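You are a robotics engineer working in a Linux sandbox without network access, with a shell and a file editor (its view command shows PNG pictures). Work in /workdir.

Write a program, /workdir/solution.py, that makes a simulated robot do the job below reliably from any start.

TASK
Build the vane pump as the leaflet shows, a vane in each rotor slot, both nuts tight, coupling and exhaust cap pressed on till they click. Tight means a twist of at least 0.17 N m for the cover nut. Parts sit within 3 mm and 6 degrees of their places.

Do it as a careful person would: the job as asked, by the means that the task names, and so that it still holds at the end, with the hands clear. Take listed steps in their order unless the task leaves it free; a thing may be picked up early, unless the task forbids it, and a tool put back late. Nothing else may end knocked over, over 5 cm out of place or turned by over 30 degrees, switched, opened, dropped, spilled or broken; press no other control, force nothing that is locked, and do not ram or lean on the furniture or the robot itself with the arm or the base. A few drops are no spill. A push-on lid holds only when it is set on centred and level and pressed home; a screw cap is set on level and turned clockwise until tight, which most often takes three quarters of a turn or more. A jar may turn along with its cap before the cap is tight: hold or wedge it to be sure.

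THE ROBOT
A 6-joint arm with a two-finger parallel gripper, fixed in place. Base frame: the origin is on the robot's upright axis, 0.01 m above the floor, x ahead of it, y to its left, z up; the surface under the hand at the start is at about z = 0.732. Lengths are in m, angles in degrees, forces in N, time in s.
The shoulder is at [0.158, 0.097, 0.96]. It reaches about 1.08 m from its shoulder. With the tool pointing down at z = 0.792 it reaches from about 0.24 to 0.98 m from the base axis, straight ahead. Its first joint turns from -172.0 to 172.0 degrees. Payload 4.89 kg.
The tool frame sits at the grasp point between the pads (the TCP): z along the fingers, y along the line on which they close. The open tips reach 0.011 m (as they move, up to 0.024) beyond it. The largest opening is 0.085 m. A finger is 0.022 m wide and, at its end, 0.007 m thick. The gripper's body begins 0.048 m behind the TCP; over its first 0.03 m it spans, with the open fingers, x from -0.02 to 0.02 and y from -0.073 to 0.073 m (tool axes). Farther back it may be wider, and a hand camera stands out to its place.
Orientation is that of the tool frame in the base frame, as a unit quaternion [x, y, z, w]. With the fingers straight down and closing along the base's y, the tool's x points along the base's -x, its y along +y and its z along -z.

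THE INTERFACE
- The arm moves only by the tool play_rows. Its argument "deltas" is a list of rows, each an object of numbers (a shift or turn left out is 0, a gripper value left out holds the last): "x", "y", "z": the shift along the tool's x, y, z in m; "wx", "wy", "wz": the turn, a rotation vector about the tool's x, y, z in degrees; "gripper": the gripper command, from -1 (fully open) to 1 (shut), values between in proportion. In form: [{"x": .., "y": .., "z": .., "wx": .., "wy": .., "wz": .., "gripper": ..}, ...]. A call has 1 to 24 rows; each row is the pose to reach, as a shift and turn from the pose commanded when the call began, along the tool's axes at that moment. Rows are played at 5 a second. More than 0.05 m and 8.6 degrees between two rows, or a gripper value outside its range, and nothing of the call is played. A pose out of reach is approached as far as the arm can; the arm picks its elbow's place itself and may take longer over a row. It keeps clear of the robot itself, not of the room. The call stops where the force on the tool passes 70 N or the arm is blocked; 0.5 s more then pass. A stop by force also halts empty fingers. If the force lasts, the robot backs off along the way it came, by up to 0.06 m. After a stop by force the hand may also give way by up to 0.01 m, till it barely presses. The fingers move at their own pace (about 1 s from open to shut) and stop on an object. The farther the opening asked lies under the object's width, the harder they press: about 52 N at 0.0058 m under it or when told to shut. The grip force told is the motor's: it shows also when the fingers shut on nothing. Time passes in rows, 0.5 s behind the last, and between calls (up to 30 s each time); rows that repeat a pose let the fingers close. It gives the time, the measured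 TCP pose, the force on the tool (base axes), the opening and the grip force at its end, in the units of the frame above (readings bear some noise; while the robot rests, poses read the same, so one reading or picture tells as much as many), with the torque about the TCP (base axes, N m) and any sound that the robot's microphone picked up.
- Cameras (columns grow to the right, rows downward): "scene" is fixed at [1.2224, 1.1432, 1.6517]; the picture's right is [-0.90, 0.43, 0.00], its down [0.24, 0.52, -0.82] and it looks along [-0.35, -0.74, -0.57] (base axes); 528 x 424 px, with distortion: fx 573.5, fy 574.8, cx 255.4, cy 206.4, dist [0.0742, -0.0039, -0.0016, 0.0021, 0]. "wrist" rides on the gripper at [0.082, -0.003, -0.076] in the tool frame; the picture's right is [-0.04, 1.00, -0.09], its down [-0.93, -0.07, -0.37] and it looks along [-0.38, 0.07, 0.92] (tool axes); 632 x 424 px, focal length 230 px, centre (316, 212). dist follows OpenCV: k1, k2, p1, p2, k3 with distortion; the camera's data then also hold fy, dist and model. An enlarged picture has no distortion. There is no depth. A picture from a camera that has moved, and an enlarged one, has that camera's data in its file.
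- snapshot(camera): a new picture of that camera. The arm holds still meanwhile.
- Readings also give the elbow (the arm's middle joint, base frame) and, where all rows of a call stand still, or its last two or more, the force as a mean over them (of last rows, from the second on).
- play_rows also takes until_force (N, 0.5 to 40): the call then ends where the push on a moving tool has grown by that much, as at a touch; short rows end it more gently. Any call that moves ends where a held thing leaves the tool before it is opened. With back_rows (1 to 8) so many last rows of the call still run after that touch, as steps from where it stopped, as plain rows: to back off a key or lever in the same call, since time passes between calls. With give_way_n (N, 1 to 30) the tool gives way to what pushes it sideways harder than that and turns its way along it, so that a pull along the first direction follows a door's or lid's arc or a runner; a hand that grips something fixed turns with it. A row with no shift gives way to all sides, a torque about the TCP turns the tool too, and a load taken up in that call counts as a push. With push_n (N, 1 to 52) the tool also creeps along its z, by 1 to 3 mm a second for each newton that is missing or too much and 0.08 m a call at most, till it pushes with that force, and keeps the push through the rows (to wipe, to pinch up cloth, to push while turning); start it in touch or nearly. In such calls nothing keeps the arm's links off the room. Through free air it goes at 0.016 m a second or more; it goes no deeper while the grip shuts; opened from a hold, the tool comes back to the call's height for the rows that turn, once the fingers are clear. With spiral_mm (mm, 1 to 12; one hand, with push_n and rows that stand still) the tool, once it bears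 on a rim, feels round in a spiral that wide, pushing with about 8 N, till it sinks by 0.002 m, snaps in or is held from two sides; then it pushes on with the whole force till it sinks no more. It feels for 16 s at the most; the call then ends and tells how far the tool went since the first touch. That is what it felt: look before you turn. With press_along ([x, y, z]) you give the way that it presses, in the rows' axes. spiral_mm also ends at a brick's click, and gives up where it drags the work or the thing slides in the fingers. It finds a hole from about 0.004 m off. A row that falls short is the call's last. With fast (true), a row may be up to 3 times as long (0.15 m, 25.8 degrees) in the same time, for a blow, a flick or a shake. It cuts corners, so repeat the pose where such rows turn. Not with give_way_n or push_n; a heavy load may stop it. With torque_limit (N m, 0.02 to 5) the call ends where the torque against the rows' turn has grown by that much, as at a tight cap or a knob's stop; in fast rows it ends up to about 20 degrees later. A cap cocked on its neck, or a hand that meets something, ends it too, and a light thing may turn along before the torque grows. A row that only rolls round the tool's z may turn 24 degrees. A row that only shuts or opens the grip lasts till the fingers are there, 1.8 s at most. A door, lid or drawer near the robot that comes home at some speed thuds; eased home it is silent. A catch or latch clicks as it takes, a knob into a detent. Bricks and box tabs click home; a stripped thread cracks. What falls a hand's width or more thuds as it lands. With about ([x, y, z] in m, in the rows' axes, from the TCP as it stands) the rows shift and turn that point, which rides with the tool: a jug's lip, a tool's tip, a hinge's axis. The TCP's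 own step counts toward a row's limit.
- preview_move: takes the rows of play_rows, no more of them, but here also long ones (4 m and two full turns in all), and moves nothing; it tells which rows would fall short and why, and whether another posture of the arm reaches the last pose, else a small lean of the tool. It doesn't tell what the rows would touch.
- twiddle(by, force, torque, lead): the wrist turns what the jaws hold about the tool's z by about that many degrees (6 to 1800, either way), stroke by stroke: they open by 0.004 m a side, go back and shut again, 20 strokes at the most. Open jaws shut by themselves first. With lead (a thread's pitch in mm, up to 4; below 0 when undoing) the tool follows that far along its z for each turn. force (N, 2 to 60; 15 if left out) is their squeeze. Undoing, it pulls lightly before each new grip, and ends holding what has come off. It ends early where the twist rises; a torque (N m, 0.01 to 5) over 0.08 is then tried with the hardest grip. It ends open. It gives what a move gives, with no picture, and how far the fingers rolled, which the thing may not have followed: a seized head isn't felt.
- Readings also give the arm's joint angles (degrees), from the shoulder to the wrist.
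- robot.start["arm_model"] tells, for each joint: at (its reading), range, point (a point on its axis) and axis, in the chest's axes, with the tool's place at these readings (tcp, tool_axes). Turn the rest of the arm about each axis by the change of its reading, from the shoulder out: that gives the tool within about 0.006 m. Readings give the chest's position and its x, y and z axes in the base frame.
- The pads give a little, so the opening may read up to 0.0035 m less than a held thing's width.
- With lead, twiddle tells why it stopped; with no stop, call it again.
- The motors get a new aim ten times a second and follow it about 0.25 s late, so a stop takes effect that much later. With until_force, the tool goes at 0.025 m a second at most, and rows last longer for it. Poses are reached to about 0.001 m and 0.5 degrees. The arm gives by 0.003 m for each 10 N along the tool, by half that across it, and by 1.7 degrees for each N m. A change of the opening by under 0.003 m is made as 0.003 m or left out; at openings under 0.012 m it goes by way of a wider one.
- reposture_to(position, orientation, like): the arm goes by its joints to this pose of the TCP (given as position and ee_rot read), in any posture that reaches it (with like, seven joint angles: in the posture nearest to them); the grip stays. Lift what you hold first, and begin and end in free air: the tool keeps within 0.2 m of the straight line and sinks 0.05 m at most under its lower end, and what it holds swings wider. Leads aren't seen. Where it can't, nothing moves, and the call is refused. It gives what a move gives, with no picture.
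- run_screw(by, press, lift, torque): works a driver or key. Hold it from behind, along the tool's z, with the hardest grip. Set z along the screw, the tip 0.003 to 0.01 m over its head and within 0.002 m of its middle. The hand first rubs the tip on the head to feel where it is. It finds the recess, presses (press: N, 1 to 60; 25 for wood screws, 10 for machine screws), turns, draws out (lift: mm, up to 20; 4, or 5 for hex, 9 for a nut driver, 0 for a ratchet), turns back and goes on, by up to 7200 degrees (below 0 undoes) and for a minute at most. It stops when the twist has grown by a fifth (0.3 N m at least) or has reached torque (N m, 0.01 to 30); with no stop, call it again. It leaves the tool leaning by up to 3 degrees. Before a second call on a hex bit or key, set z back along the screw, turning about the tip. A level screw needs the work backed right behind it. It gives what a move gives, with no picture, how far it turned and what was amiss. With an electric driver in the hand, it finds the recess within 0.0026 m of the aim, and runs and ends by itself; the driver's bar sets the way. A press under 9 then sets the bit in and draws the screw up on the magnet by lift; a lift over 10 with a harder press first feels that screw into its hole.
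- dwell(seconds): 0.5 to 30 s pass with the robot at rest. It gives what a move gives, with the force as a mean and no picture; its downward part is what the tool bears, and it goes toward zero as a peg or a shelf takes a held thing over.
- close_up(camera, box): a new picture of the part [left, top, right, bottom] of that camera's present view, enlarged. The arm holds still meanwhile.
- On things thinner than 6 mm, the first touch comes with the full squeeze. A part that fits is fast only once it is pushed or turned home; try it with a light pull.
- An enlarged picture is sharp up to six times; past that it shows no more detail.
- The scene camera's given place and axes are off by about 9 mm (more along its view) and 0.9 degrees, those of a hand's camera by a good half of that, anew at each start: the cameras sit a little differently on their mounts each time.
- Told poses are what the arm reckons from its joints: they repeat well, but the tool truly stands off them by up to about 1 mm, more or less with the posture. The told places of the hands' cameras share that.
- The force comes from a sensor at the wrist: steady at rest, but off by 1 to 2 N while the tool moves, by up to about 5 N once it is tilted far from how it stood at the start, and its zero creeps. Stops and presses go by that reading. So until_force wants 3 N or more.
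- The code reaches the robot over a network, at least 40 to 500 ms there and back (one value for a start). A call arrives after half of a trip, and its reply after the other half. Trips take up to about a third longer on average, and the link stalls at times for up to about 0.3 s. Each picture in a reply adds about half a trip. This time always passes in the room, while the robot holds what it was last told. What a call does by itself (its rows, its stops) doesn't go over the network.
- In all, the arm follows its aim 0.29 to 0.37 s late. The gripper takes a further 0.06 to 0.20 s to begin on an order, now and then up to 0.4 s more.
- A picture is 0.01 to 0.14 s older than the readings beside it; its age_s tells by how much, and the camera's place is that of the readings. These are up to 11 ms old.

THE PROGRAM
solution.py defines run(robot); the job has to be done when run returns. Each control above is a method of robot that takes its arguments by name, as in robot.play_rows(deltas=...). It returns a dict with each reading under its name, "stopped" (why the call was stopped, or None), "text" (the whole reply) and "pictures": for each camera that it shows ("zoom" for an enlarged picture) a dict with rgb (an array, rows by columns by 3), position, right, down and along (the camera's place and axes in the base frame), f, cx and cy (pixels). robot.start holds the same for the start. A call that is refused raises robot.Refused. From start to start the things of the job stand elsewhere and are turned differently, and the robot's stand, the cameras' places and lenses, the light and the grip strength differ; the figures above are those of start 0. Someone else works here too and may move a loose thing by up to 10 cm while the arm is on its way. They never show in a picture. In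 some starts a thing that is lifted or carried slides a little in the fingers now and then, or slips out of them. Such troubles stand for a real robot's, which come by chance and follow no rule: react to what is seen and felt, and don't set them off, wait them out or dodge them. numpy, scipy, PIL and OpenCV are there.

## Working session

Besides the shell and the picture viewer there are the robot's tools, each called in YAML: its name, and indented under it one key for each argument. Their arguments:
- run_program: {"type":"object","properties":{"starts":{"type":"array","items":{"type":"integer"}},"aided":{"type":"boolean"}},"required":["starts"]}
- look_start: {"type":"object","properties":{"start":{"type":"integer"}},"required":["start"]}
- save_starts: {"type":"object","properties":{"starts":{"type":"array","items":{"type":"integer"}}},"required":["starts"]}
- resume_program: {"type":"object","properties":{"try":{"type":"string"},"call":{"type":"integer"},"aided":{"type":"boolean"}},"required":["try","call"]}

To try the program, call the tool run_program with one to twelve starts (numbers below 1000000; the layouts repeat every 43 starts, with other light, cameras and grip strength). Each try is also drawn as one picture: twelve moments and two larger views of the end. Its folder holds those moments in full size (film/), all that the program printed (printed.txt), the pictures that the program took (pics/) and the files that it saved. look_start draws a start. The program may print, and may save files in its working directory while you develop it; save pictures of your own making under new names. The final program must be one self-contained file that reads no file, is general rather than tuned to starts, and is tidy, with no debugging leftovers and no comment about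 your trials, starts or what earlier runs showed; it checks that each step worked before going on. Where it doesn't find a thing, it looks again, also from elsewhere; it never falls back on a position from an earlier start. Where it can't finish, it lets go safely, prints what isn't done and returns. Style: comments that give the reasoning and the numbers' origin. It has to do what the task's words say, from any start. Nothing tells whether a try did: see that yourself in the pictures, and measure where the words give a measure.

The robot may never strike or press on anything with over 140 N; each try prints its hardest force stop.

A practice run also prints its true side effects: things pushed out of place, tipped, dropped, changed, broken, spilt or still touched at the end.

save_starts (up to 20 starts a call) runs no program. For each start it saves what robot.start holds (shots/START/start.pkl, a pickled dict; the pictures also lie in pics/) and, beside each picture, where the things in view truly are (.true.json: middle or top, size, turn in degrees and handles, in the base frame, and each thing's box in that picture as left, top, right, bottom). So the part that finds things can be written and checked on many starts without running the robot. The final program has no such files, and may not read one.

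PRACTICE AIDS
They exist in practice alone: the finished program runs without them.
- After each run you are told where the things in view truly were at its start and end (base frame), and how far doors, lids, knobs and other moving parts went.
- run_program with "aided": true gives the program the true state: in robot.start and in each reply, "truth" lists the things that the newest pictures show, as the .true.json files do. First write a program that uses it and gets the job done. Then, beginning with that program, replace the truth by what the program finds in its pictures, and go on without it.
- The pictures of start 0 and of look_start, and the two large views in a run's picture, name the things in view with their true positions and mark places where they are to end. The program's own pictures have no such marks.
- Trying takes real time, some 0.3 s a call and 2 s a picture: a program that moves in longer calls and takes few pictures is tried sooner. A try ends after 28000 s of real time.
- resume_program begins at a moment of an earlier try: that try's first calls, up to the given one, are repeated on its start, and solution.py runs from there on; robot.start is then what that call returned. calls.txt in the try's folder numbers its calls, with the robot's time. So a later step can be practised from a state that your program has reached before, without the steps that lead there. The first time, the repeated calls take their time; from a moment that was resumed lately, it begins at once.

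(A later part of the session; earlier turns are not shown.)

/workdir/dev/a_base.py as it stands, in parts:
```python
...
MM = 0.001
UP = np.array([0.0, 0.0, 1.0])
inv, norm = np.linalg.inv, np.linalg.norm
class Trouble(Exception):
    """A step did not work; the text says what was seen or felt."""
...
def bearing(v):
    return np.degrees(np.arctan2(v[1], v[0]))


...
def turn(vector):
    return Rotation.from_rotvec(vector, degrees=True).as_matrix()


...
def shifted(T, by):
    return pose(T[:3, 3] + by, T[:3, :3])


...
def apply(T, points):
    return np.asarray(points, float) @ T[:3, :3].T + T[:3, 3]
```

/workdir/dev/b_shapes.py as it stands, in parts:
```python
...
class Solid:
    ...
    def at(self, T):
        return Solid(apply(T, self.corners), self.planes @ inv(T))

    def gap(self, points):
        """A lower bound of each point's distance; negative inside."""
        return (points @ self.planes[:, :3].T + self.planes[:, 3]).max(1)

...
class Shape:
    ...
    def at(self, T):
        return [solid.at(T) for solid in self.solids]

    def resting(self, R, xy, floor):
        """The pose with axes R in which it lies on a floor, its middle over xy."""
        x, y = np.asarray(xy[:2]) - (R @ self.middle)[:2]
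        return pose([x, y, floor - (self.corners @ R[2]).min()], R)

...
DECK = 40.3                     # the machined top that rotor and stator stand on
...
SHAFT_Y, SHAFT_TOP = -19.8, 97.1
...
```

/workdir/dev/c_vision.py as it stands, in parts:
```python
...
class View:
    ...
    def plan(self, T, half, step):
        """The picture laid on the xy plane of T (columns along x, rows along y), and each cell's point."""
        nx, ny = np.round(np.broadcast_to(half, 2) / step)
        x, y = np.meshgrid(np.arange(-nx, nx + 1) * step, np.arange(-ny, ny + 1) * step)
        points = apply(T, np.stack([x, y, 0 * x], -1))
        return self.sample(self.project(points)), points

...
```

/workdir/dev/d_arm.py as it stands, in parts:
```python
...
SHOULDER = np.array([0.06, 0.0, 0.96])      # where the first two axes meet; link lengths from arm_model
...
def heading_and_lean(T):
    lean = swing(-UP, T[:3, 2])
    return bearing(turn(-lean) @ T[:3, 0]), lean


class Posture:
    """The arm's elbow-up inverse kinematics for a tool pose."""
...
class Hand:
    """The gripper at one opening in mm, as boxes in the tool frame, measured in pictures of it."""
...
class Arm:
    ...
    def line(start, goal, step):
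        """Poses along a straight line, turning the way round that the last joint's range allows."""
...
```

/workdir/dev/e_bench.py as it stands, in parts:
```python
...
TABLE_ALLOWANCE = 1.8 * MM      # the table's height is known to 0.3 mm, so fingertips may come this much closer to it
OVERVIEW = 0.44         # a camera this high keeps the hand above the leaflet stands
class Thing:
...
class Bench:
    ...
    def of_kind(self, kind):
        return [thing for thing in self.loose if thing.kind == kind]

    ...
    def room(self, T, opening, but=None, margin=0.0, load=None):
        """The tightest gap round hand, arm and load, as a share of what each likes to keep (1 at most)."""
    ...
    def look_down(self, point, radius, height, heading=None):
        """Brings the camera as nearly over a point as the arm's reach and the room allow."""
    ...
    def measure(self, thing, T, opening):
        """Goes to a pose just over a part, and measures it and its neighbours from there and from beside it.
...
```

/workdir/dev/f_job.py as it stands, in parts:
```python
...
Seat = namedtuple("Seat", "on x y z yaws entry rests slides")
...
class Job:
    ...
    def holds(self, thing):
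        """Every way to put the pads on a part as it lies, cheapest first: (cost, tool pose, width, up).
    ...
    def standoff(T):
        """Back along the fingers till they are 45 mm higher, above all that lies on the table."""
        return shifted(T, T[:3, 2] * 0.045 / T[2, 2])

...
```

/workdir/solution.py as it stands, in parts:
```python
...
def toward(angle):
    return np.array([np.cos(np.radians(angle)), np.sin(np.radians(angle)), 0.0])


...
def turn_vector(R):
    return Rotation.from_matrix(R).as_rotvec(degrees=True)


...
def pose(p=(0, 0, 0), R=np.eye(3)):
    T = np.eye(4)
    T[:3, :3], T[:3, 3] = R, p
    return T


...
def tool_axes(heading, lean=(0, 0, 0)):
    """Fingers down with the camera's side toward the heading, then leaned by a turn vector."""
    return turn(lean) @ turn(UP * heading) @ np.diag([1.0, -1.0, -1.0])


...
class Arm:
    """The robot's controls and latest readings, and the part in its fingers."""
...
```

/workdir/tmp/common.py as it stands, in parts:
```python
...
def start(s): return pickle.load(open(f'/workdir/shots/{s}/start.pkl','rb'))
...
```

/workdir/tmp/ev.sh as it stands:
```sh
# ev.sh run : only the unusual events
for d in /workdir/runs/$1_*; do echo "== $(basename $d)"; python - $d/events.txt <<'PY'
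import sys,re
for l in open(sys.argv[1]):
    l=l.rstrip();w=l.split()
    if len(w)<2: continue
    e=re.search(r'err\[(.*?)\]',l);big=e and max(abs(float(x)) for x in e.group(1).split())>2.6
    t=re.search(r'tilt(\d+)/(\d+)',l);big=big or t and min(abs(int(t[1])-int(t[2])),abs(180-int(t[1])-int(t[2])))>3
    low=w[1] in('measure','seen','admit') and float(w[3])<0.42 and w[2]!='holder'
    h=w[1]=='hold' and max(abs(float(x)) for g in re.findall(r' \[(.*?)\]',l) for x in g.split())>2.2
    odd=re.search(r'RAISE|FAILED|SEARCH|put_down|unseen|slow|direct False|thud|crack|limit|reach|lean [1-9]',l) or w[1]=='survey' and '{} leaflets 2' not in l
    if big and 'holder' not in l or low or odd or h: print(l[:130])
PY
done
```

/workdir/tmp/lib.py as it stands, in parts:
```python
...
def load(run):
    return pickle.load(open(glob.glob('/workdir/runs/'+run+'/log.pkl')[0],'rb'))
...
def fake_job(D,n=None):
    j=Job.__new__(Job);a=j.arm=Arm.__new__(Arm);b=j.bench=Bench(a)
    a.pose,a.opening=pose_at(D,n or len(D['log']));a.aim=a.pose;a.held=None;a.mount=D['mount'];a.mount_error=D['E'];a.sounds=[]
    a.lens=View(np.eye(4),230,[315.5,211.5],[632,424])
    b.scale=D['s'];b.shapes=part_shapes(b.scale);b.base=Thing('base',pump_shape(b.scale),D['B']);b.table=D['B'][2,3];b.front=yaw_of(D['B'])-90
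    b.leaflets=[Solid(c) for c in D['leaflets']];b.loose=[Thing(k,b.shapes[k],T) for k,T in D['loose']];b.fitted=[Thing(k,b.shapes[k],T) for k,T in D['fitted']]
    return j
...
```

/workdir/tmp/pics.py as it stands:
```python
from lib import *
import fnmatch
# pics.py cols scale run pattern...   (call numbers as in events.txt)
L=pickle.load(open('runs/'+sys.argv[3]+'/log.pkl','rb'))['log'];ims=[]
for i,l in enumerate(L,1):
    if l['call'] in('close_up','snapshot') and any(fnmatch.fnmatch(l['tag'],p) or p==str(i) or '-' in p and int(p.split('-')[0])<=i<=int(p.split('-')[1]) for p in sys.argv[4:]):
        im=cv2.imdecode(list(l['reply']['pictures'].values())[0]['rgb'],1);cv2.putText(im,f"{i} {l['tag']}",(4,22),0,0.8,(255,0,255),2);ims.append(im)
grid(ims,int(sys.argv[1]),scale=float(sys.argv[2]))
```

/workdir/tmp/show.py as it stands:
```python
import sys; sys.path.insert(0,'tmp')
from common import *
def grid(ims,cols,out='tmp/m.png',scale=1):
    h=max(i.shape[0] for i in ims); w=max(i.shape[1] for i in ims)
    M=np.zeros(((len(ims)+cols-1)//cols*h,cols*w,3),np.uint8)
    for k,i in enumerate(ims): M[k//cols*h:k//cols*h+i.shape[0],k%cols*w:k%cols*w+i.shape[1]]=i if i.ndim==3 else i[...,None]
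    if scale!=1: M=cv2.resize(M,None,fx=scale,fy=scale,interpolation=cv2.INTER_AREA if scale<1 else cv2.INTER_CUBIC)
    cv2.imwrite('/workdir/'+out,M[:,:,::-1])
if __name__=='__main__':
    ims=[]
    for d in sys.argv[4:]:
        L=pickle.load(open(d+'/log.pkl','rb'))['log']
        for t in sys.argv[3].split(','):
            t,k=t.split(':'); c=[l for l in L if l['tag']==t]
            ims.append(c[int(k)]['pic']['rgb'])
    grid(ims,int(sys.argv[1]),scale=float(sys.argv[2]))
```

run_program:
  starts: [12,14,1,25,27,38]
  aided: true

```text
start 12: the program ran to its end; ended at 1025 s after 378 calls; force stops 1, the hardest at 70 N; side effects: none; picture: runs/025_start12/film.png
truly, at the start (base frame, m): slotted rotor middle [0.717, 0.054, 0.746], turned -91.0 degrees; iron stator middle [0.912, 0.195, 0.746], turned -142.0 degrees; pump cover middle [1.07, 0.296, 0.741], turned -170.0 degrees; pump vane middle [0.717, -0.041, 0.753], turned -164.0 degrees; pump vane middle [0.685, -0.046, 0.753], turned 37.0 degrees; pump vane middle [0.659, -0.065, 0.753], turned 20.0 degrees; pump vane middle [0.635, -0.061, 0.753], turned 20.0 degrees; inlet strainer middle [0.696, -0.213, 0.744], turned 3.0 degrees; cover nut middle [0.687, -0.147, 0.742], turned -106.0 degrees; cover nut middle [0.975, 0.012, 0.742], turned 84.0 degrees; drive coupling middle [0.673, 0.073, 0.744], turned 153.0 degrees; exhaust cap middle [0.851, -0.1, 0.743], turned -119.0 degrees; vane holder middle [0.682, -0.043, 0.741], turned -160.0 degrees
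truly, at the end (base frame, m): iron stator middle [0.839, 0.064, 0.785], turned -137.0 degrees; pump cover middle [0.839, 0.064, 0.806], turned -137.0 degrees; inlet strainer middle [0.696, -0.213, 0.744], turned 3.0 degrees; cover nut middle [0.866, 0.091, 0.816], turned -113.0 degrees; cover nut middle [0.811, 0.038, 0.816], turned 83.0 degrees; drive coupling middle [0.841, 0.062, 0.826], turned 154.0 degrees; exhaust cap middle [0.851, -0.1, 0.743], turned -119.0 degrees; vane holder middle [0.682, -0.043, 0.741], turned -160.0 degrees
A nut is tight, at 0.38 N m.
A nut is tight, at 0.33 N m.
Stopped: stopped in row 1: the force on the tool passed its limit at 70 N (the readings are from after the stop); the commanded pose is now the measured one.
Not fitted: coupling, cap, strainer.
real 798 cpu 27

start 14: the program ran to its end; ended at 994 s after 437 calls; force stops 0; side effects: none; picture: runs/025_start14/film.png
truly, at the start (base frame, m): slotted rotor middle [0.553, -0.125, 0.745], turned 135.0 degrees; iron stator middle [0.896, 0.093, 0.745], turned -109.0 degrees; pump cover middle [1.083, 0.238, 0.74], turned 113.0 degrees; pump vane middle [0.733, -0.196, 0.753], turned 19.0 degrees; pump vane middle [0.712, -0.206, 0.753], turned 23.0 degrees; pump vane middle [0.689, -0.208, 0.753], turned 35.0 degrees; pump vane middle [0.637, -0.232, 0.753], turned 35.0 degrees; inlet strainer middle [0.549, -0.252, 0.743], turned 131.0 degrees; cover nut middle [0.63, -0.288, 0.742], turned -36.0 degrees; cover nut middle [0.617, -0.18, 0.742], turned -151.0 degrees; drive coupling middle [0.735, -0.12, 0.743], turned -153.0 degrees; exhaust cap middle [0.963, 0.179, 0.742], turned -28.0 degrees; vane holder middle [0.697, -0.214, 0.74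], turned -153.0 degrees; leaflet middle [0.792, -0.377, 0.874], turned 39.0 degrees
truly, at the end (base frame, m): iron stator middle [0.804, -0.009, 0.785], turned -141.0 degrees; pump cover middle [0.804, -0.009, 0.806], turned -141.0 degrees; inlet strainer middle [0.866, -0.036, 0.791], turned -146.0 degrees; cover nut middle [0.774, -0.033, 0.815], turned 33.0 degrees; cover nut middle [0.834, 0.015, 0.815], turned -97.0 degrees; drive coupling middle [0.806, -0.011, 0.826], turned -176.0 degrees; exhaust cap middle [0.817, -0.075, 0.792], turned -36.0 degrees
A nut is tight, at 0.35 N m.
A nut is tight, at 0.31 N m.
The coupling clicked home.
The cap clicked home.
The pump is built.
real 796 cpu 31

start 1: the program ran to its end; ended at 898 s after 364 calls; force stops 1, the hardest at 70 N; side effects: none; picture: runs/025_start1/film.png
truly, at the start (base frame, m): slotted rotor middle [0.627, 0.064, 0.757], turned 91.0 degrees; iron stator middle [0.712, -0.209, 0.757], turned 101.0 degrees; pump cover middle [0.661, 0.376, 0.752], turned 99.0 degrees; pump vane middle [0.816, 0.29, 0.765], turned 83.0 degrees; pump vane middle [0.807, 0.273, 0.765], turned 75.0 degrees; pump vane middle [0.791, 0.251, 0.765], turned 63.0 degrees; pump vane middle [0.802, 0.212, 0.765], turned 52.0 degrees; inlet strainer middle [0.599, -0.111, 0.755], turned -175.0 degrees; cover nut middle [0.761, -0.096, 0.753], turned 174.0 degrees; cover nut middle [0.834, -0.075, 0.753], turned -33.0 degrees; drive coupling middle [0.879, 0.149, 0.755], turned 94.0 degrees; exhaust cap middle [0.676, 0.066, 0.754], turned -153.0 degrees
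truly, at the end (base frame, m): iron stator middle [0.747, 0.056, 0.799], turned 86.0 degrees; pump cover middle [0.747, 0.056, 0.821], turned -94.0 degrees; inlet strainer middle [0.599, -0.111, 0.755], turned -175.0 degrees; cover nut middle [0.744, 0.016, 0.831], turned -131.0 degrees; cover nut middle [0.75, 0.096, 0.831], turned 24.0 degrees; drive coupling middle [0.751, 0.056, 0.842], turned 90.0 degrees; exhaust cap middle [0.676, 0.066, 0.754], turned -153.0 degrees; vane holder middle [0.803, 0.256, 0.752], turned -105.0 degrees
A nut is tight, at 0.34 N m.
A nut is tight, at 0.31 N m.
Stopped: stopped in row 1: the force on the tool passed its limit at 70 N (the readings are from after the stop); the commanded pose is now the measured one.
Not fitted: coupling, cap, strainer.
real 752 cpu 40

start 25: the program ran to its end; ended at 56 s after 52 calls; force stops 0; side effects: none; picture: runs/025_start25/film.png
truly, at the start (base frame, m): slotted rotor middle [0.443, -0.015, 0.761], turned 74.0 degrees; iron stator middle [0.868, 0.289, 0.761], turned 2.0 degrees; pump cover middle [1.002, 0.482, 0.756], turned 29.0 degrees; pump vane middle [0.581, 0.004, 0.768], turned 53.0 degrees; pump vane middle [0.569, -0.019, 0.768], turned 53.0 degrees; pump vane middle [0.541, -0.036, 0.768], turned 48.0 degrees; pump vane middle [0.524, -0.09, 0.768], turned 61.0 degrees; inlet strainer middle [0.689, 0.227, 0.758], turned 48.0 degrees; cover nut middle [0.676, 0.003, 0.757], turned -168.0 degrees; cover nut middle [0.606, -0.171, 0.757], turned 37.0 degrees; drive coupling middle [0.767, -0.009, 0.759], turned 87.0 degrees; exhaust cap middle [0.443, 0.032, 0.757], turned 7.0 degrees
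truly, at the end (base frame, m): slotted rotor middle [0.443, -0.015, 0.761], turned 74.0 degrees; iron stator middle [0.868, 0.289, 0.761], turned 2.0 degrees; pump cover middle [1.002, 0.482, 0.756], turned 29.0 degrees; pump vane middle [0.581, 0.004, 0.768], turned 53.0 degrees; pump vane middle [0.569, -0.019, 0.768], turned 53.0 degrees; pump vane middle [0.541, -0.036, 0.768], turned 48.0 degrees; pump vane middle [0.524, -0.09, 0.768], turned 61.0 degrees; inlet strainer middle [0.689, 0.227, 0.758], turned 48.0 degrees; cover nut middle [0.676, 0.003, 0.757], turned -168.0 degrees; cover nut middle [0.606, -0.171, 0.757], turned 37.0 degrees; drive coupling middle [0.767, -0.009, 0.759], turned 87.0 degrees; exhaust cap middle [0.443, 0.032, 0.757], turned 7.0 degrees; vane holder middle [0.551, -0.037, 0.756], turned -127.0 degrees
Stopped: there is no clear way for the arm.
Not fitted: rotor, stator, vane, vane, vane, vane, cover, nut, nut, coupling, cap, strainer.
real 50 cpu 8

start 27: the program ran to its end; ended at 954 s after 425 calls; force stops 0; side effects: none; picture: runs/025_start27/film.png
truly, at the start (base frame, m): slotted rotor middle [0.627, 0.013, 0.764], turned -82.0 degrees; iron stator middle [0.89, 0.287, 0.765], turned 161.0 degrees; pump cover middle [1.084, 0.216, 0.759], turned 84.0 degrees; pump vane middle [0.818, -0.056, 0.772], turned 46.0 degrees; pump vane middle [0.794, -0.068, 0.772], turned 40.0 degrees; pump vane middle [0.78, -0.086, 0.772], turned 46.0 degrees; pump vane middle [0.75, -0.124, 0.772], turned 53.0 degrees; inlet strainer middle [0.959, -0.013, 0.762], turned 104.0 degrees; cover nut middle [0.878, -0.078, 0.76], turned 171.0 degrees; cover nut middle [0.559, 0.021, 0.76], turned -44.0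 degrees; drive coupling middle [0.716, -0.056, 0.762], turned 178.0 degrees; exhaust cap middle [0.738, 0.058, 0.761], turned 126.0 degrees
truly, at the end (base frame, m): iron stator middle [0.89, 0.113, 0.806], turned -136.0 degrees; pump cover middle [0.89, 0.113, 0.828], turned -136.0 degrees; inlet strainer middle [0.957, 0.09, 0.813], turned 118.0 degrees; cover nut middle [0.919, 0.141, 0.839], turned -98.0 degrees; cover nut middle [0.86, 0.085, 0.839], turned 40.0 degrees; drive coupling middle [0.892, 0.11, 0.85], turned -167.0 degrees; exhaust cap middle [0.909, 0.044, 0.814], turned 138.0 degrees
the stator slipped out of the fingers; looking for it
A nut is tight, at 0.34 N m.
A nut is tight, at 0.34 N m.
The coupling clicked home.
The cap clicked home.
The pump is built.
real 765 cpu 30

start 38: the program ran to its end; ended at 177 s after 102 calls; force stops 0; side effects: none; picture: runs/025_start38/film.png
truly, at the start (base frame, m): slotted rotor middle [0.684, -0.031, 0.76], turned -164.0 degrees; iron stator middle [1.119, 0.065, 0.76], turned 150.0 degrees; pump cover middle [0.97, 0.157, 0.754], turned -97.0 degrees; pump vane middle [0.645, -0.166, 0.767], turned 16.0 degrees; pump vane middle [0.61, -0.196, 0.767], turned 27.0 degrees; pump vane middle [0.576, -0.211, 0.767], turned 28.0 degrees; pump vane middle [0.56, -0.234, 0.767], turned 29.0 degrees; inlet strainer middle [0.748, -0.206, 0.757], turned 96.0 degrees; cover nut middle [0.571, -0.075, 0.756], turned -35.0 degrees; cover nut middle [0.641, -0.088, 0.756], turned -91.0 degrees; drive coupling middle [0.963, 0.015, 0.758], turned -66.0 degrees; exhaust cap middle [0.727, 0.024, 0.756], turned 28.0 degrees
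truly, at the end (base frame, m): slotted rotor middle [0.844, -0.014, 0.8], turned 175.0 degrees; iron stator middle [1.119, 0.065, 0.76], turned 150.0 degrees; pump cover middle [0.97, 0.157, 0.754], turned -97.0 degrees; pump vane middle [0.645, -0.166, 0.767], turned 16.0 degrees; pump vane middle [0.61, -0.196, 0.767], turned 27.0 degrees; pump vane middle [0.576, -0.211, 0.767], turned 28.0 degrees; pump vane middle [0.56, -0.234, 0.767], turned 29.0 degrees; inlet strainer middle [0.748, -0.206, 0.757], turned 96.0 degrees; cover nut middle [0.571, -0.075, 0.756], turned -35.0 degrees; cover nut middle [0.641, -0.088, 0.756], turned -91.0 degrees; drive coupling middle [0.963, 0.015, 0.758], turned -66.0 degrees; exhaust cap middle [0.727, 0.024, 0.756], turned 28.0 degrees
the fingers have no room round the stator; looking for it
the fingers have no room round the stator; looking for it
the fingers have no room round the stator; looking for it
the fingers have no room round the stator; looking for it
the fingers have no room round the stator; looking for it
the fingers have no room round the stator; looking for it
the fingers have no room round the stator; looking for it
the fingers have no room round the stator; looking for it
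the fingers have no room round the stator; looking for it
the fingers have no room round the stator; looking for it
Stopped: the stator could not be fitted.
Not fitted: stator, vane, vane, vane, vane, cover, nut, nut, coupling, cap, strainer.
real 128 cpu 16
```

```bash
cd /workdir && sh tmp/ev.sh 025 | awk '/^==/{n=0} n++<16'; cat > tmp/t_p.py <<'E'
from lib import *
for run in sys.argv[1:]:
    D=load(run);L=D['log'];print(run)
    for i,l in enumerate(L):
        if l['tag']=='press' or l['tag']=='touch_top' and L[i+1]['tag']=='press':
            r=l['reply'];print('  ',i+1,round(l['kw']['deltas'][-1]['z']*1e3,1),'z',round((r['position'][2]-D['B'][2,3])*1e3,2),'F',np.round(r['contact_force'],1),'t',r['time'],(r['stopped'] or '')[:20],[x for x in r['text'].split('\n') if 'heard' in x])
E
python tmp/t_p.py 025_start12 025_start1 025_start14 025_start27
```

```text
== 025_start1
161 picked vane cost 4.00 lean 0 direct False w 11.60 H [ 0.4  0.1 22.6]
166 put_down [-180. -160.    3.]
169 SEARCH vane True
362    ! press ['heard: snap', 'stopped in row 1: the force on the tool passed its limit at 70 N (the readings are from after the 
362 RAISE press stopped in row 1: the force on the tool passed its limit at 70 N (the readings are from after the stop); the comma
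== 025_start12
215 picked cover cost 10.13 lean 42 direct False w 24.10 H [10.6  3.2 24.8]
223 put_down [400. -80.   3.]
226 SEARCH cover True
376    ! press ['heard: snap', 'stopped in row 1: the force on the tool passed its limit at 70 N (the readings are from after the 
376 RAISE press stopped in row 1: the force on the tool passed its limit at 70 N (the readings are from after the stop); the comma
== 025_start14
218 picked cover cost 8.84 lean 42 direct False w 23.10 H [ 8.8  0.8 27.1]
226 put_down [ 220. -160.    3.]
229 SEARCH cover True
255 measure nut 0.38 [ 1.  -1.5  0. ] err[ 0.5 -0.3 -0.1] yaw0 tilt0/0
388 picked cap cost 1.67 lean 10 direct True w 20.40 H [-0.7  0.1 20.1]
== 025_start25
39   admit vane 0.40 [211. -50.  21.] err[-1.  -0.2  0.4] yaw-13 tilt0/0
50 RAISE travel there is no clear way for the arm
== 025_start27
84    ! travel ['heard: thud', 'stopped in row 5: the held thing left the tool; the commanded pose is now the measured one']
84 RAISE travel the stator slipped out of the fingers
87 SEARCH stator True
135   seen vane 0.37 [-2.3  1. ] err[ 3.9  0.5 -0.7] yaw-1 tilt0/0
211 picked cover cost 9.31 lean 35 direct False w 24.80 H [ 5.3 -0.9 29.6]
219 put_down [  40. -220.    3.]
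222 SEARCH cover True
== 025_start38
64   hold [-0.5  0.5  4.5] [-0.   0.4 -0.1] err[ 1.1 -0.3 -0.3] yaw-0 tilt0/0
73 RAISE pick the fingers have no room round the stator
76 SEARCH stator True
76 RAISE pick the fingers have no room round the stator
79 SEARCH stator True
79 RAISE pick the fingers have no room round the stator
82 SEARCH stator True
82 RAISE pick the fingers have no room round the stator
85 SEARCH stator True
85 RAISE pick the fingers have no room round the stator
88 SEARCH stator True
88 RAISE pick the fingers have no room round the stator
91 SEARCH stator True
91 RAISE pick the fingers have no room round the stator
94 SEARCH stator True
025_start12
   365 29.3 z 135.71 F [-0.8 -1.2 -0.6] t 1006.1 stopped in row 8: th []
   366 2.0 z 135.71 F [-1.1 -1.   2.6] t 1007.3  []
   367 2.0 z 135.61 F [-2.2 -1.4  6.6] t 1008.5  []
   368 2.0 z 135.21 F [-2.7 -1.5  9.6] t 1009.7  []
   369 2.0 z 133.81 F [-4.4 -0.7 10.4] t 1010.9  []
   370 2.0 z 133.41 F [-6.5 -0.7 14.7] t 1012.2  []
   371 2.0 z 133.31 F [-5.5 -0.1 16.3] t 1013.4  []
   372 2.0 z 132.61 F [-6.6 -1.1 20.5] t 1014.6  []
   373 2.0 z 132.31 F [-6.7 -0.2 23.6] t 1015.9  []
   374 2.0 z 131.81 F [-8.2 -0.2 25.7] t 1017.1  []
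   375 2.0 z 131.71 F [-7.9 -0.9 29.4] t 1018.3  []
   376 2.0 z 128.11 F [-1.5  0.   2.8] t 1019.8 stopped in row 1: th ['heard: snap']
025_start1
   350 31.3 z 143.5 F [0.1 0.  1.6] t 882.1 stopped in row 7: th []
   351 2.0 z 143.4 F [-0.9  0.   5. ] t 883.1  []
   352 2.0 z 143.4 F [-2.  0.  9.] t 884.1  []
   353 2.0 z 143.2 F [-2.6 -0.2 13. ] t 885.1  []
   354 2.0 z 140.7 F [-3.5 -0.3 14.8] t 886.1  []
   355 2.0 z 140.7 F [-2.9  0.3 15.3] t 887.0  []
   356 2.0 z 140.2 F [-3.8  0.2 18.7] t 888.0  []
   357 2.0 z 140.2 F [-4.1  0.3 21.3] t 889.0  []
   358 2.0 z 139.9 F [-5.1  0.4 25.1] t 890.0  []
   359 2.0 z 139.2 F [-5.6  0.6 28.3] t 891.0  []
   360 2.0 z 139.2 F [-6.3  0.4 32.2] t 892.0  []
   361 2.0 z 139.1 F [-7.3  0.5 35.8] t 892.9  []
   362 2.0 z 134.9 F [-0.7 -0.3  5. ] t 894.2 stopped in row 1: th ['heard: snap']
025_start14
   366 29.4 z 135.33 F [-0.3  1.1  0.6] t 885.6 stopped in row 8: th []
   367 2.0 z 135.23 F [-1.5  0.7  4.1] t 886.6  []
   368 2.0 z 135.23 F [-2.2  0.7  7.9] t 887.7  []
   369 2.0 z 134.23 F [-4.1  0.5 10.4] t 888.7  []
   370 2.0 z 133.73 F [-4.1  0.7 13.2] t 889.7  []
   371 2.0 z 133.63 F [-4.5  1.  15.6] t 890.8  []
   372 2.0 z 132.83 F [-5.5  1.1 18.5] t 891.8  []
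   373 2.0 z 132.53 F [-6.2  1.3 21.3] t 892.8  []
   374 2.0 z 131.23 F [-6.5  1.1 22.2] t 893.9  []
   375 2.0 z 128.13 F [-6.2  1.2 21.4] t 894.9  ['heard: snap']
   376 -67.8 z 185.13 F [-0.3 -0.1  0.2] t 897.2  []
   402 23.8 z 94.73 F [-0.9 -0.2  1.5] t 939.0 stopped in row 8: th []
   403 2.0 z 94.63 F [-0.9 -0.1  4.7] t 940.0  []
   404 2.0 z 94.53 F [-2.5  0.5  8.5] t 941.0  []
   405 2.0 z 94.43 F [-3.2  0.8 12.3] t 942.1  []
   406 2.0 z 94.33 F [-4.7  1.  16.1] t 943.1  []
   407 2.0 z 93.23 F [-6.   1.1 18.4] t 944.2  ['heard: snap']
   408 2.0 z 93.13 F [-6.   1.4 21.8] t 945.2  []
   409 -68.1 z 151.13 F [-0.6  0.2  0. ] t 947.4  []
025_start27
   354 31.4 z 143.56 F [-0.3 -0.3  0.8] t 857.3 stopped in row 7: th []
   355 2.0 z 143.56 F [-1.   0.1  3.9] t 858.1  []
   356 2.0 z 143.46 F [-1.7 -0.2  7.4] t 859.0  []
   357 2.0 z 141.46 F [-2.2  0.3  7.6] t 859.9  []
   358 2.0 z 141.06 F [-4.2  0.3 10.4] t 860.8  []
   359 2.0 z 140.76 F [-3.4  0.2 12.5] t 861.7  []
   360 2.0 z 140.26 F [-4.4  0.3 15.9] t 862.6  []
   361 2.0 z 139.86 F [-4.6  0.1 18.8] t 863.5  []
   362 2.0 z 139.36 F [-5.6  0.2 21.5] t 864.4  []
   363 2.0 z 138.36 F [-5.6  0.5 22.7] t 865.3  []
   364 2.0 z 135.66 F [-7.7  0.7 21.6] t 866.1  ['heard: snap']
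   365 -71.2 z 194.66 F [-0.8  0.4 -0.6] t 868.2  []
   393 25.4 z 99.46 F [-0.6 -0.2  0.4] t 910.1 stopped in row 8: th []
   394 2.0 z 99.36 F [-0.9 -0.2  4. ] t 911.0  []
   395 2.0 z 99.26 F [-2.5  0.2  7.5] t 911.8  []
   396 2.0 z 99.26 F [-3.2  0.2 11.1] t 912.7  []
   397 2.0 z 99.16 F [-3.8  0.3 14.4] t 913.6  []
   398 2.0 z 99.06 F [-5.   0.5 18. ] t 914.5  []
   399 2.0 z 99.06 F [-5.5  0.7 21.6] t 915.4  []
   400 2.0 z 98.96 F [-6.1  0.5 25. ] t 916.3  []
   401 2.0 z 97.96 F [-6.9  0.4 26.3] t 917.2  ['heard: snap']
   402 -72.3 z 155.56 F [-0.7 -0.2 -0.2] t 919.3  []
```

```bash
cd /workdir && cat > tmp/t_25.py <<'E'
from lib import *
D=load('025_start25');j=fake_job(D,50);b=j.bench;a=j.arm
print([ (i+1,l['call'],l['tag']) for i,l in enumerate(D['log']) if l['call']!='close_up'][-8:])
def pp(T):
    p=Posture(T);return f"{T[:3,3]} h{T[2,3]-b.table:.2f} hl{heading_and_lean(T)} st{p.stretch:.3f} roll{p.roll:.0f} {p.possible}"
print('now',pp(a.pose),b.room(a.pose,a.opening,margin=0.012))
def tr(T,o=None):
    print('goal',pp(T))
    for X in a.line(a.pose,T,0.05): print('   ',pp(X),b.room(X,a.opening,margin=0.012))
b.travel=tr
b.look_down(apply(b.base.pose,[0.27,-0.05,0]),0.2,OVERVIEW,b.front)
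D=load('025_start38');j=fake_job(D,73);b=j.bench;a=j.arm
t=[t for l in D['log'] for t in l['reply'].get('truth') or [] if t['name']=='iron stator'][0]
th=Thing('stator',b.shapes['stator'],b.shapes['stator'].resting(turn(UP*t['yaw']),t['centre'],b.table))
print(t,bearing(th.middle-SHOULDER),norm((th.middle-SHOULDER)[:2]),apply(inv(b.base.pose),th.middle),[apply(inv(b.base.pose),l.corners) for l in b.leaflets])
H=j.holds(th);print(len(H))
for c,T,w,up in H[::max(1,len(H)//25)]:
    L=b.leaflets;r=b.room(T,w+7*MM,th);b.leaflets=[];r2=b.room(T,w+7*MM,th);b.leaflets=L
    print(round(c,2),pp(T),round(w,3),round(r,2),round(r2,2))
E
python tmp/t_25.py; python tmp/pics.py 2 1 025_start38 27 28 75 76
```

```text
[(26, 'play_rows', 'travel'), (27, 'snapshot', 'survey'), (31, 'play_rows', 'travel'), (32, 'snapshot', 'survey'), (42, 'play_rows', 'travel'), (43, 'snapshot', 'survey'), (51, 'play_rows', ''), (52, 'play_rows', 'travel')]
now [ 0.51 -0.01  1.11] h0.36 hl(np.float64(139.14276570407299), array([ 0., -0.,  0.])) st0.509 roll22 True 1.0
goal [ 0.51 -0.01  1.11] h0.36 hl(np.float64(138.9988591371642), array([ 0., -0.,  0.])) st0.509 roll23 True
    [ 0.51 -0.01  1.11] h0.36 hl(np.float64(139.04203110723682), array([ 0., -0.,  0.])) st0.509 roll23 True 1.0
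    [ 0.51 -0.01  1.11] h0.36 hl(np.float64(138.9988591371642), array([ 0., -0.,  0.])) st0.509 roll23 True 1.0
    [ 0.51 -0.01  1.11] h0.36 hl(np.float64(138.9988591371642), array([ 0., -0.,  0.])) st0.509 roll23 True 1.0
{'name': 'iron stator', 'centre': [1.119, 0.065, 0.76], 'size': [0.1, 0.055, 0.027], 'yaw': 150.0, 'tilt': 0, 'foot_top_z': [0.746, 0.773]} 3.512331825879192 1.060992931173436 [-0.26  0.1   0.01] [array([[-0.42,  0.17,  0.  ],
       [-0.42,  0.27,  0.29],
       [-0.42,  0.38,  0.  ],
       [ 0.05,  0.18,  0.  ],
       [ 0.05,  0.28,  0.29],
       [ 0.05,  0.39,  0.  ]]), array([[0.01, 0.16, 0.  ],
       [0.01, 0.26, 0.29],
       [0.01, 0.37, 0.  ],
       [0.51, 0.16, 0.  ],
       [0.51, 0.26, 0.29],
       [0.51, 0.37, 0.  ]])]
391
7.24 [1.11 0.07 0.77] h0.03 hl(np.float64(173.99999999999997), array([ -3.66, -34.81,   0.  ])) st0.827 roll2 False 0.055 -1.0 -1.0
7.6 [1.11 0.07 0.78] h0.03 hl(np.float64(173.99999999999997), array([ -4.39, -41.77,   0.  ])) st0.809 roll2 True 0.055 -0.0 -0.0
7.82 [1.11 0.07 0.78] h0.03 hl(np.float64(162.0), array([-12.98, -39.94,   0.  ])) st0.824 roll13 False 0.055 -1.0 -1.0
7.99 [1.11 0.07 0.78] h0.03 hl(np.float64(173.99999999999997), array([ -5.02, -47.74,   0.  ])) st0.800 roll2 True 0.055 -0.36 -0.36
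8.1 [1.11 0.07 0.77] h0.03 hl(np.float64(173.99999999999997), array([ -5.75, -54.7 ,   0.  ])) st0.799 roll2 True 0.055 -0.53 -0.53
8.22 [1.11 0.07 0.78] h0.04 hl(np.float64(173.99999999999997), array([ -3.66, -34.81,   0.  ])) st0.827 roll2 False 0.055 -1.0 -1.0
8.34 [1.11 0.07 0.77] h0.03 hl(np.float64(162.0), array([-17.  , -52.31,   0.  ])) st0.809 roll10 False 0.055 -1.0 -1.0
8.41 [1.11 0.07 0.78] h0.04 hl(np.float64(173.99999999999997), array([ -4.39, -41.77,   0.  ])) st0.811 roll2 False 0.055 -1.0 -1.0
8.52 [1.11 0.07 0.78] h0.03 hl(np.float64(162.0), array([-17.  , -52.31,   0.  ])) st0.811 roll10 False 0.055 -1.0 -1.0
8.6 [1.1  0.07 0.78] h0.03 hl(np.float64(173.99999999999997), array([ -3.66, -34.81,   0.  ])) st0.817 roll2 False 0.055 -1.0 -1.0
8.69 [1.1  0.07 0.78] h0.03 hl(np.float64(162.0), array([-14.83, -45.65,   0.  ])) st0.809 roll12 True 0.055 -0.16 -0.16
8.78 [1.1  0.07 0.77] h0.03 hl(np.float64(162.0), array([-17.  , -52.31,   0.  ])) st0.805 roll10 True 0.055 -0.65 -0.65
8.85 [1.1  0.07 0.77] h0.03 hl(np.float64(-18.0), array([-14.83, -45.65,   0.  ])) st0.809 roll-168 True 0.055 -0.26 -0.26
8.97 [1.11 0.07 0.78] h0.03 hl(np.float64(150.0), array([-27.5 , -47.63,   0.  ])) st0.828 roll20 False 0.055 -1.0 -1.0
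9.07 [1.11 0.07 0.78] h0.03 hl(np.float64(162.0), array([-17.  , -52.31,   0.  ])) st0.808 roll10 True 0.055 -0.08 -0.08
9.14 [1.1  0.07 0.78] h0.03 hl(np.float64(162.0), array([-18.54, -57.06,   0.  ])) st0.807 roll9 True 0.055 -1.09 -1.09
9.22 [1.11 0.07 0.78] h0.03 hl(np.float64(-30.000000000000018), array([-27.5 , -47.63,   0.  ])) st0.830 roll-160 False 0.055 -1.0 -1.0
9.28 [1.11 0.07 0.78] h0.03 hl(np.float64(162.0), array([-18.54, -57.06,   0.  ])) st0.810 roll9 False 0.055 -1.0 -1.0
9.38 [1.11 0.07 0.79] h0.04 hl(np.float64(162.0), array([-12.98, -39.94,   0.  ])) st0.823 roll13 False 0.055 -1.0 -1.0
9.51 [1.11 0.07 0.78] h0.04 hl(np.float64(162.0), array([-17.  , -52.31,   0.  ])) st0.808 roll10 True 0.055 -0.04 -0.04
9.65 [1.1  0.07 0.77] h0.03 hl(np.float64(162.0), array([-17.  , -52.31,   0.  ])) st0.803 roll11 True 0.055 -0.65 -0.65
9.81 [1.1  0.07 0.78] h0.03 hl(np.float64(150.0), array([-27.5 , -47.63,   0.  ])) st0.825 roll20 False 0.055 -1.0 -1.0
9.98 [1.11 0.07 0.79] h0.04 hl(np.float64(162.0), array([-17.  , -52.31,   0.  ])) st0.809 roll10 False 0.055 -1.0 -1.0
10.33 [1.11 0.07 0.78] h0.04 hl(np.float64(-18.0), array([-18.54, -57.06,   0.  ])) st0.808 roll-171 True 0.055 -1.23 -1.23
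11.33 [1.08 0.07 0.78] h0.03 hl(np.float64(-120.00000000000001), array([ 51.96, -30.  ,   0.  ])) st0.828 roll-62 False 0.03 -1.0 -1.0
11.87 [1.08 0.07 0.79] h0.04 hl(np.float64(-120.00000000000001), array([ 47.63, -27.5 ,   0.  ])) st0.828 roll-64 False 0.03 -1.0 -1.0
12.82 [1.08 0.07 0.79] h0.04 hl(np.float64(59.99999999999999), array([ 51.96, -30.  ,   0.  ])) st0.827 roll118 False 0.03 -1.0 -1.0
```

View /workdir/tmp/m.png

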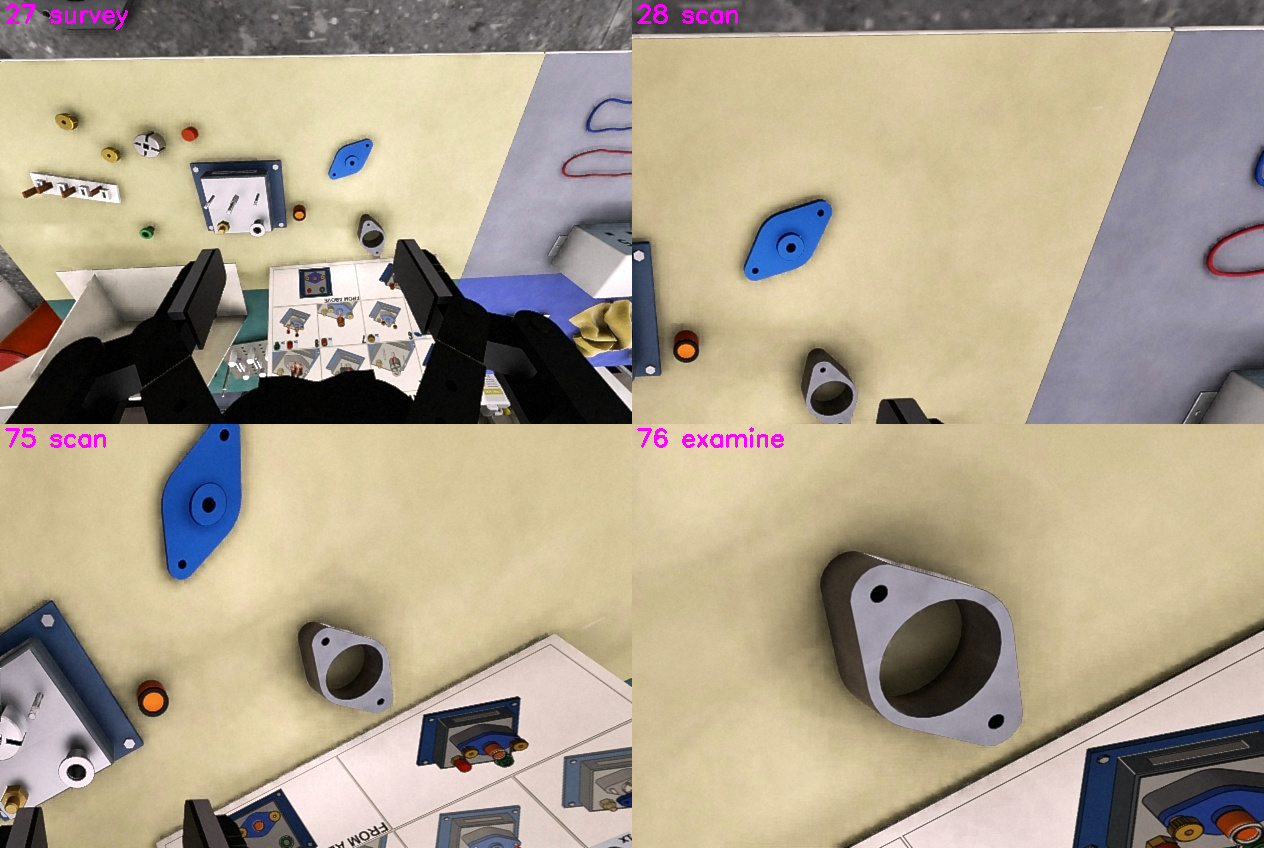

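```bash
cd /workdir && cat > tmp/t_25.py <<'E'
from lib import *
def pp(T):
    p=Posture(T);h,l=heading_and_lean(T);return f"{T[:3,3]} h{T[2,3]-b.table:.3f} hd{h:.0f} lean{norm(l):.0f} st{p.stretch:.3f} roll{p.roll:.0f} {p.possible}"
def why(T,opening,but=None,margin=0):
    po,hand=Posture(T),Hand.at(opening);P=np.vstack([apply(T,hand.points),po.links]);n=len(hand.points)
    rad=np.r_[np.zeros(n),np.full(len(po.links),.06)];liked=np.maximum(np.r_[hand.gaps,np.full(len(po.links),.02)],margin);out=[]
    for name,G in [('table',P[:,2]-b.table+TABLE_ALLOWANCE)]+[('leaf',s.gap(P)) for s in b.leaflets]+[(t.kind,np.min([s.gap(P) for s in t.solids],0)) for t in [b.base]+b.fitted+b.loose if t is not but]:
        g=(G-rad)/liked;k=g.argmin()
        if g[k]<1: out.append(f"{name} {(G-rad)[k]/MM:.0f}mm at {(hand.points[k]/MM).round() if k<n else 'link%d'%(k-n)}")
    return out
if __name__=='__main__':
  D=load('025_start25');j=fake_job(D,50);b=j.bench;a=j.arm
  th=b.of_kind('rotor')[0];seats=[Seat(b.base,0,SHAFT_Y,DECK,[45,135,225,315],SHAFT_TOP-DECK,0,0)]
  g=j.plan(th,seats);print(pp(g.pose))
  def tr(T,o=None):
    print('goal',pp(T),b.room(T,o,margin=0.012),why(T,o,None,0.012))
    for h in (0.1,0.2,0.3,0.42): print('  ',pp(shifted(T,UP*(b.table+h-T[2,3]))))
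    raise Trouble()
  b.travel=tr
  try: b.measure(th,j.standoff(g.pose),g.opening)
  except Trouble: pass
  D=load('025_start38');j=fake_job(D,73);b=j.bench;a=j.arm
  t=[t for l in D['log'] for t in l['reply'].get('truth') or [] if t['name']=='iron stator'][0]
  th=Thing('stator',b.shapes['stator'],b.shapes['stator'].resting(turn(UP*t['yaw']),t['centre'],b.table))
  H=[(b.room(T,w+7*MM,th),c,T,w) for c,T,w,up in j.holds(th) if Posture(T).possible];seen=set()
  for r,c,T,w in sorted(H,key=lambda h:-h[0]):
    key=pp(T).split('hd')[1].split('st')[0]
    if key not in seen: seen.add(key);print(round(r,2),round(c,2),pp(T),why(T,w+7*MM))
E
python tmp/t_25.py; python - <<'E'
import pickle
s=pickle.load(open('/workdir/shots/38/start.pkl','rb'));print([ (j['at'],j['range']) for j in s['arm_model']['joints']] if isinstance(s['arm_model'],dict) and 'joints' in s['arm_model'] else s['arm_model'])
E
```

```text
[ 0.44 -0.02  0.78] h0.031 hd73 lean0 st0.266 roll84 True
goal [ 0.44 -0.1   0.86] h0.116 hd73 lean0 st0.308 roll73 True 1.0 []
   [ 0.44 -0.1   0.85] h0.100 hd73 lean0 st0.301 roll73 True
   [ 0.44 -0.1   0.95] h0.200 hd73 lean0 st0.355 roll73 False
   [ 0.44 -0.1   1.05] h0.300 hd73 lean0 st0.427 roll73 False
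   [ 0.44 -0.1   1.17] h0.420 hd73 lean0 st0.525 roll73 False
0.13 8.86 [1.11 0.07 0.78] h0.037 hd174 lean42 st0.808 roll2 True ['base 3mm at link4']
-0.03 8.6 [1.11 0.07 0.78] h0.036 hd174 lean55 st0.798 roll2 True ['table -0mm at [101. -14. -78.]', 'base -37mm at link3', 'rotor -34mm at link4', 'cover 14mm at [ 101.   14. -106.]']
-0.04 9.6 [1.1  0.07 0.78] h0.030 hd-18 lean60 st0.807 roll-171 True ['table 8mm at link2', 'base -48mm at link4', 'rotor -61mm at link4']
-0.04 9.51 [1.11 0.07 0.78] h0.037 hd162 lean55 st0.808 roll10 True ['table 1mm at [101. -14. -78.]', 'base -45mm at link4', 'rotor -31mm at link4', 'cover 2mm at [101.  14. -96.]']
-0.04 9.97 [1.11 0.07 0.78] h0.037 hd-18 lean55 st0.808 roll-170 True ['base -45mm at link4', 'rotor -31mm at link4']
-0.07 9.46 [1.1  0.07 0.78] h0.033 hd162 lean48 st0.808 roll12 True ['table 12mm at [101. -14. -78.]', 'base -29mm at link4', 'rotor -5mm at link4', 'cover 6mm at [101.  14. -78.]']
-0.07 9.91 [1.1  0.07 0.78] h0.033 hd-18 lean48 st0.808 roll-168 True ['base -29mm at link4', 'rotor -5mm at link4']
-0.07 8.4 [1.11 0.07 0.78] h0.036 hd174 lean48 st0.802 roll2 True ['base -19mm at link4', 'rotor -3mm at link4']
-0.46 9.99 [1.11 0.07 0.79] h0.040 hd174 lean60 st0.795 roll1 True ['table -7mm at [101. -14. -78.]', 'base -38mm at link4', 'rotor -48mm at link4', 'cover 14mm at [  91.   14. -115.]']
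-0.46 10.34 [1.11 0.07 0.79] h0.040 hd162 lean60 st0.809 roll9 True ['table -7mm at [101. -14. -78.]', 'base -46mm at link4', 'rotor -52mm at link4', 'cover -2mm at [ 101.   14. -106.]']
{'at': [4.48, -0.56, 0.0, 105.7, 105.25, 90.01, 4.45], 'range': [[-170.0, 170.0], [-95.0, 112.0], [0.0, 0.0], [2.0, 164.0], [-66.0, 273.0], [-170.0, 170.0], [-175.0, 175.0]], 'point': [[0.06, 0.0, 0.0], [0.0492, 0.1376, 0.0], [0.0492, 0.1376, 0.0], [0.0553, 0.0067, 0.425], [0.4326, 0.0362, 0.3226], [0.4226, 0.1628, 0.3226], [0.5225, 0.1706, 0.2227]], 'axis': [[0.0, 0.0, 1.0], [-0.0781, 0.9969, 0.0], [0.0, 0.0, 0.0], [-0.0781, 0.9969, 0.0], [0.0781, -0.9969, 0.0], [-0.9969, -0.0781, -0.0018], [0.0018, 0.0, -1.0]], 'slides': [False, False, False, False, False, False, False], 'tcp': [0.5228, 0.1706, 0.0807], 'tool_axes': [[-1.0, -0.0005, -0.0018], [-0.0005, 1.0, 0.0], [0.0018, 0.0, -1.0]]}
```

```bash
cd /workdir && cat dev/[a-f]_*.py > solution.py && cat >> solution.py <<'E'

def run(robot):
    import pickle
    arm=Arm(robot);out=[]
    for az in (-45,-20,0,20,45):
        for z in (0.77,0.85,0.95,1.05,1.15):
            goals=[pose(SHOULDER*[1,1,0]+r*toward(az)+z*UP,tool_axes(az+180)) for r in np.arange(0.5,0.19,-0.015)]
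            rows=[]
            for T in goals:
                s=inv(arm.aim)@T;rows.append(dict(zip(("x","y","z","wx","wy","wz"),np.r_[s[:3,3],turn_vector(s[:3,:3])].round(6).tolist())))
            out.append((az,z,goals,robot.preview_move(deltas=rows)['text']))
    pickle.dump(out,open('probe.pkl','wb'))
E
python -c "import solution" && echo ok
```

```text
ok
```

run_program:
  starts: [25,20]
  aided: true

```text
start 25: the program ran to its end; ended at 2 s after 25 calls; force stops 0; side effects: none; picture: runs/026_start25/film.png
truly, at the start (base frame, m): slotted rotor middle [0.443, -0.015, 0.761], turned 74.0 degrees; iron stator middle [0.868, 0.289, 0.761], turned 2.0 degrees; pump cover middle [1.002, 0.482, 0.756], turned 29.0 degrees; pump vane middle [0.581, 0.004, 0.768], turned 53.0 degrees; pump vane middle [0.569, -0.019, 0.768], turned 53.0 degrees; pump vane middle [0.541, -0.036, 0.768], turned 48.0 degrees; pump vane middle [0.524, -0.09, 0.768], turned 61.0 degrees; inlet strainer middle [0.689, 0.227, 0.758], turned 48.0 degrees; cover nut middle [0.676, 0.003, 0.757], turned -168.0 degrees; cover nut middle [0.606, -0.171, 0.757], turned 37.0 degrees; drive coupling middle [0.767, -0.009, 0.759], turned 87.0 degrees; exhaust cap middle [0.443, 0.032, 0.757], turned 7.0 degrees
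truly, at the end (base frame, m): slotted rotor middle [0.443, -0.015, 0.761], turned 74.0 degrees; iron stator middle [0.868, 0.289, 0.761], turned 2.0 degrees; pump cover middle [1.002, 0.482, 0.756], turned 29.0 degrees; pump vane middle [0.581, 0.004, 0.768], turned 53.0 degrees; pump vane middle [0.569, -0.019, 0.768], turned 53.0 degrees; pump vane middle [0.541, -0.036, 0.768], turned 48.0 degrees; pump vane middle [0.524, -0.09, 0.768], turned 61.0 degrees; inlet strainer middle [0.689, 0.227, 0.758], turned 48.0 degrees; cover nut middle [0.676, 0.003, 0.757], turned -168.0 degrees; cover nut middle [0.606, -0.171, 0.757], turned 37.0 degrees; drive coupling middle [0.767, -0.009, 0.759], turned 87.0 degrees; exhaust cap middle [0.443, 0.032, 0.757], turned 7.0 degrees

start 20: the program ran to its end; ended at 4 s after 25 calls; force stops 0; side effects: none; picture: runs/026_start20/film.png
truly, at the start (base frame, m): slotted rotor middle [0.214, 0.667, 0.747], turned 142.0 degrees; iron stator middle [0.353, 0.366, 0.747], turned 108.0 degrees; pump cover middle [0.361, 0.948, 0.741], turned -177.0 degrees; pump vane middle [0.359, 0.822, 0.755], turned 179.0 degrees; pump vane middle [0.395, 0.825, 0.755], turned 164.0 degrees; pump vane middle [0.418, 0.815, 0.755], turned 174.0 degrees; pump vane middle [0.435, 0.808, 0.755], turned -178.0 degrees; inlet strainer middle [0.477, 0.234, 0.744], turned 46.0 degrees; cover nut middle [0.214, 0.596, 0.743], turned -148.0 degrees; cover nut middle [0.445, 0.451, 0.743], turned 131.0 degrees; drive coupling middle [0.289, 0.716, 0.745], turned 114.0 degrees; exhaust cap middle [0.314, 0.191, 0.743], turned -70.0 degrees; leaflet middle [0.656, 0.343, 0.856], turned 92.0 degrees
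truly, at the end (base frame, m): slotted rotor middle [0.214, 0.667, 0.747], turned 142.0 degrees; iron stator middle [0.353, 0.366, 0.747], turned 108.0 degrees; pump cover middle [0.361, 0.948, 0.741], turned -177.0 degrees; pump vane middle [0.359, 0.822, 0.755], turned 179.0 degrees; pump vane middle [0.395, 0.825, 0.755], turned 164.0 degrees; pump vane middle [0.418, 0.815, 0.755], turned 174.0 degrees; pump vane middle [0.435, 0.808, 0.755], turned -178.0 degrees; inlet strainer middle [0.477, 0.234, 0.744], turned 46.0 degrees; cover nut middle [0.214, 0.596, 0.743], turned -148.0 degrees; cover nut middle [0.445, 0.451, 0.743], turned 131.0 degrees; drive coupling middle [0.289, 0.716, 0.745], turned 114.0 degrees; exhaust cap middle [0.314, 0.191, 0.743], turned -70.0 degrees; leaflet middle [0.656, 0.343, 0.856], turned 92.0 degrees
```

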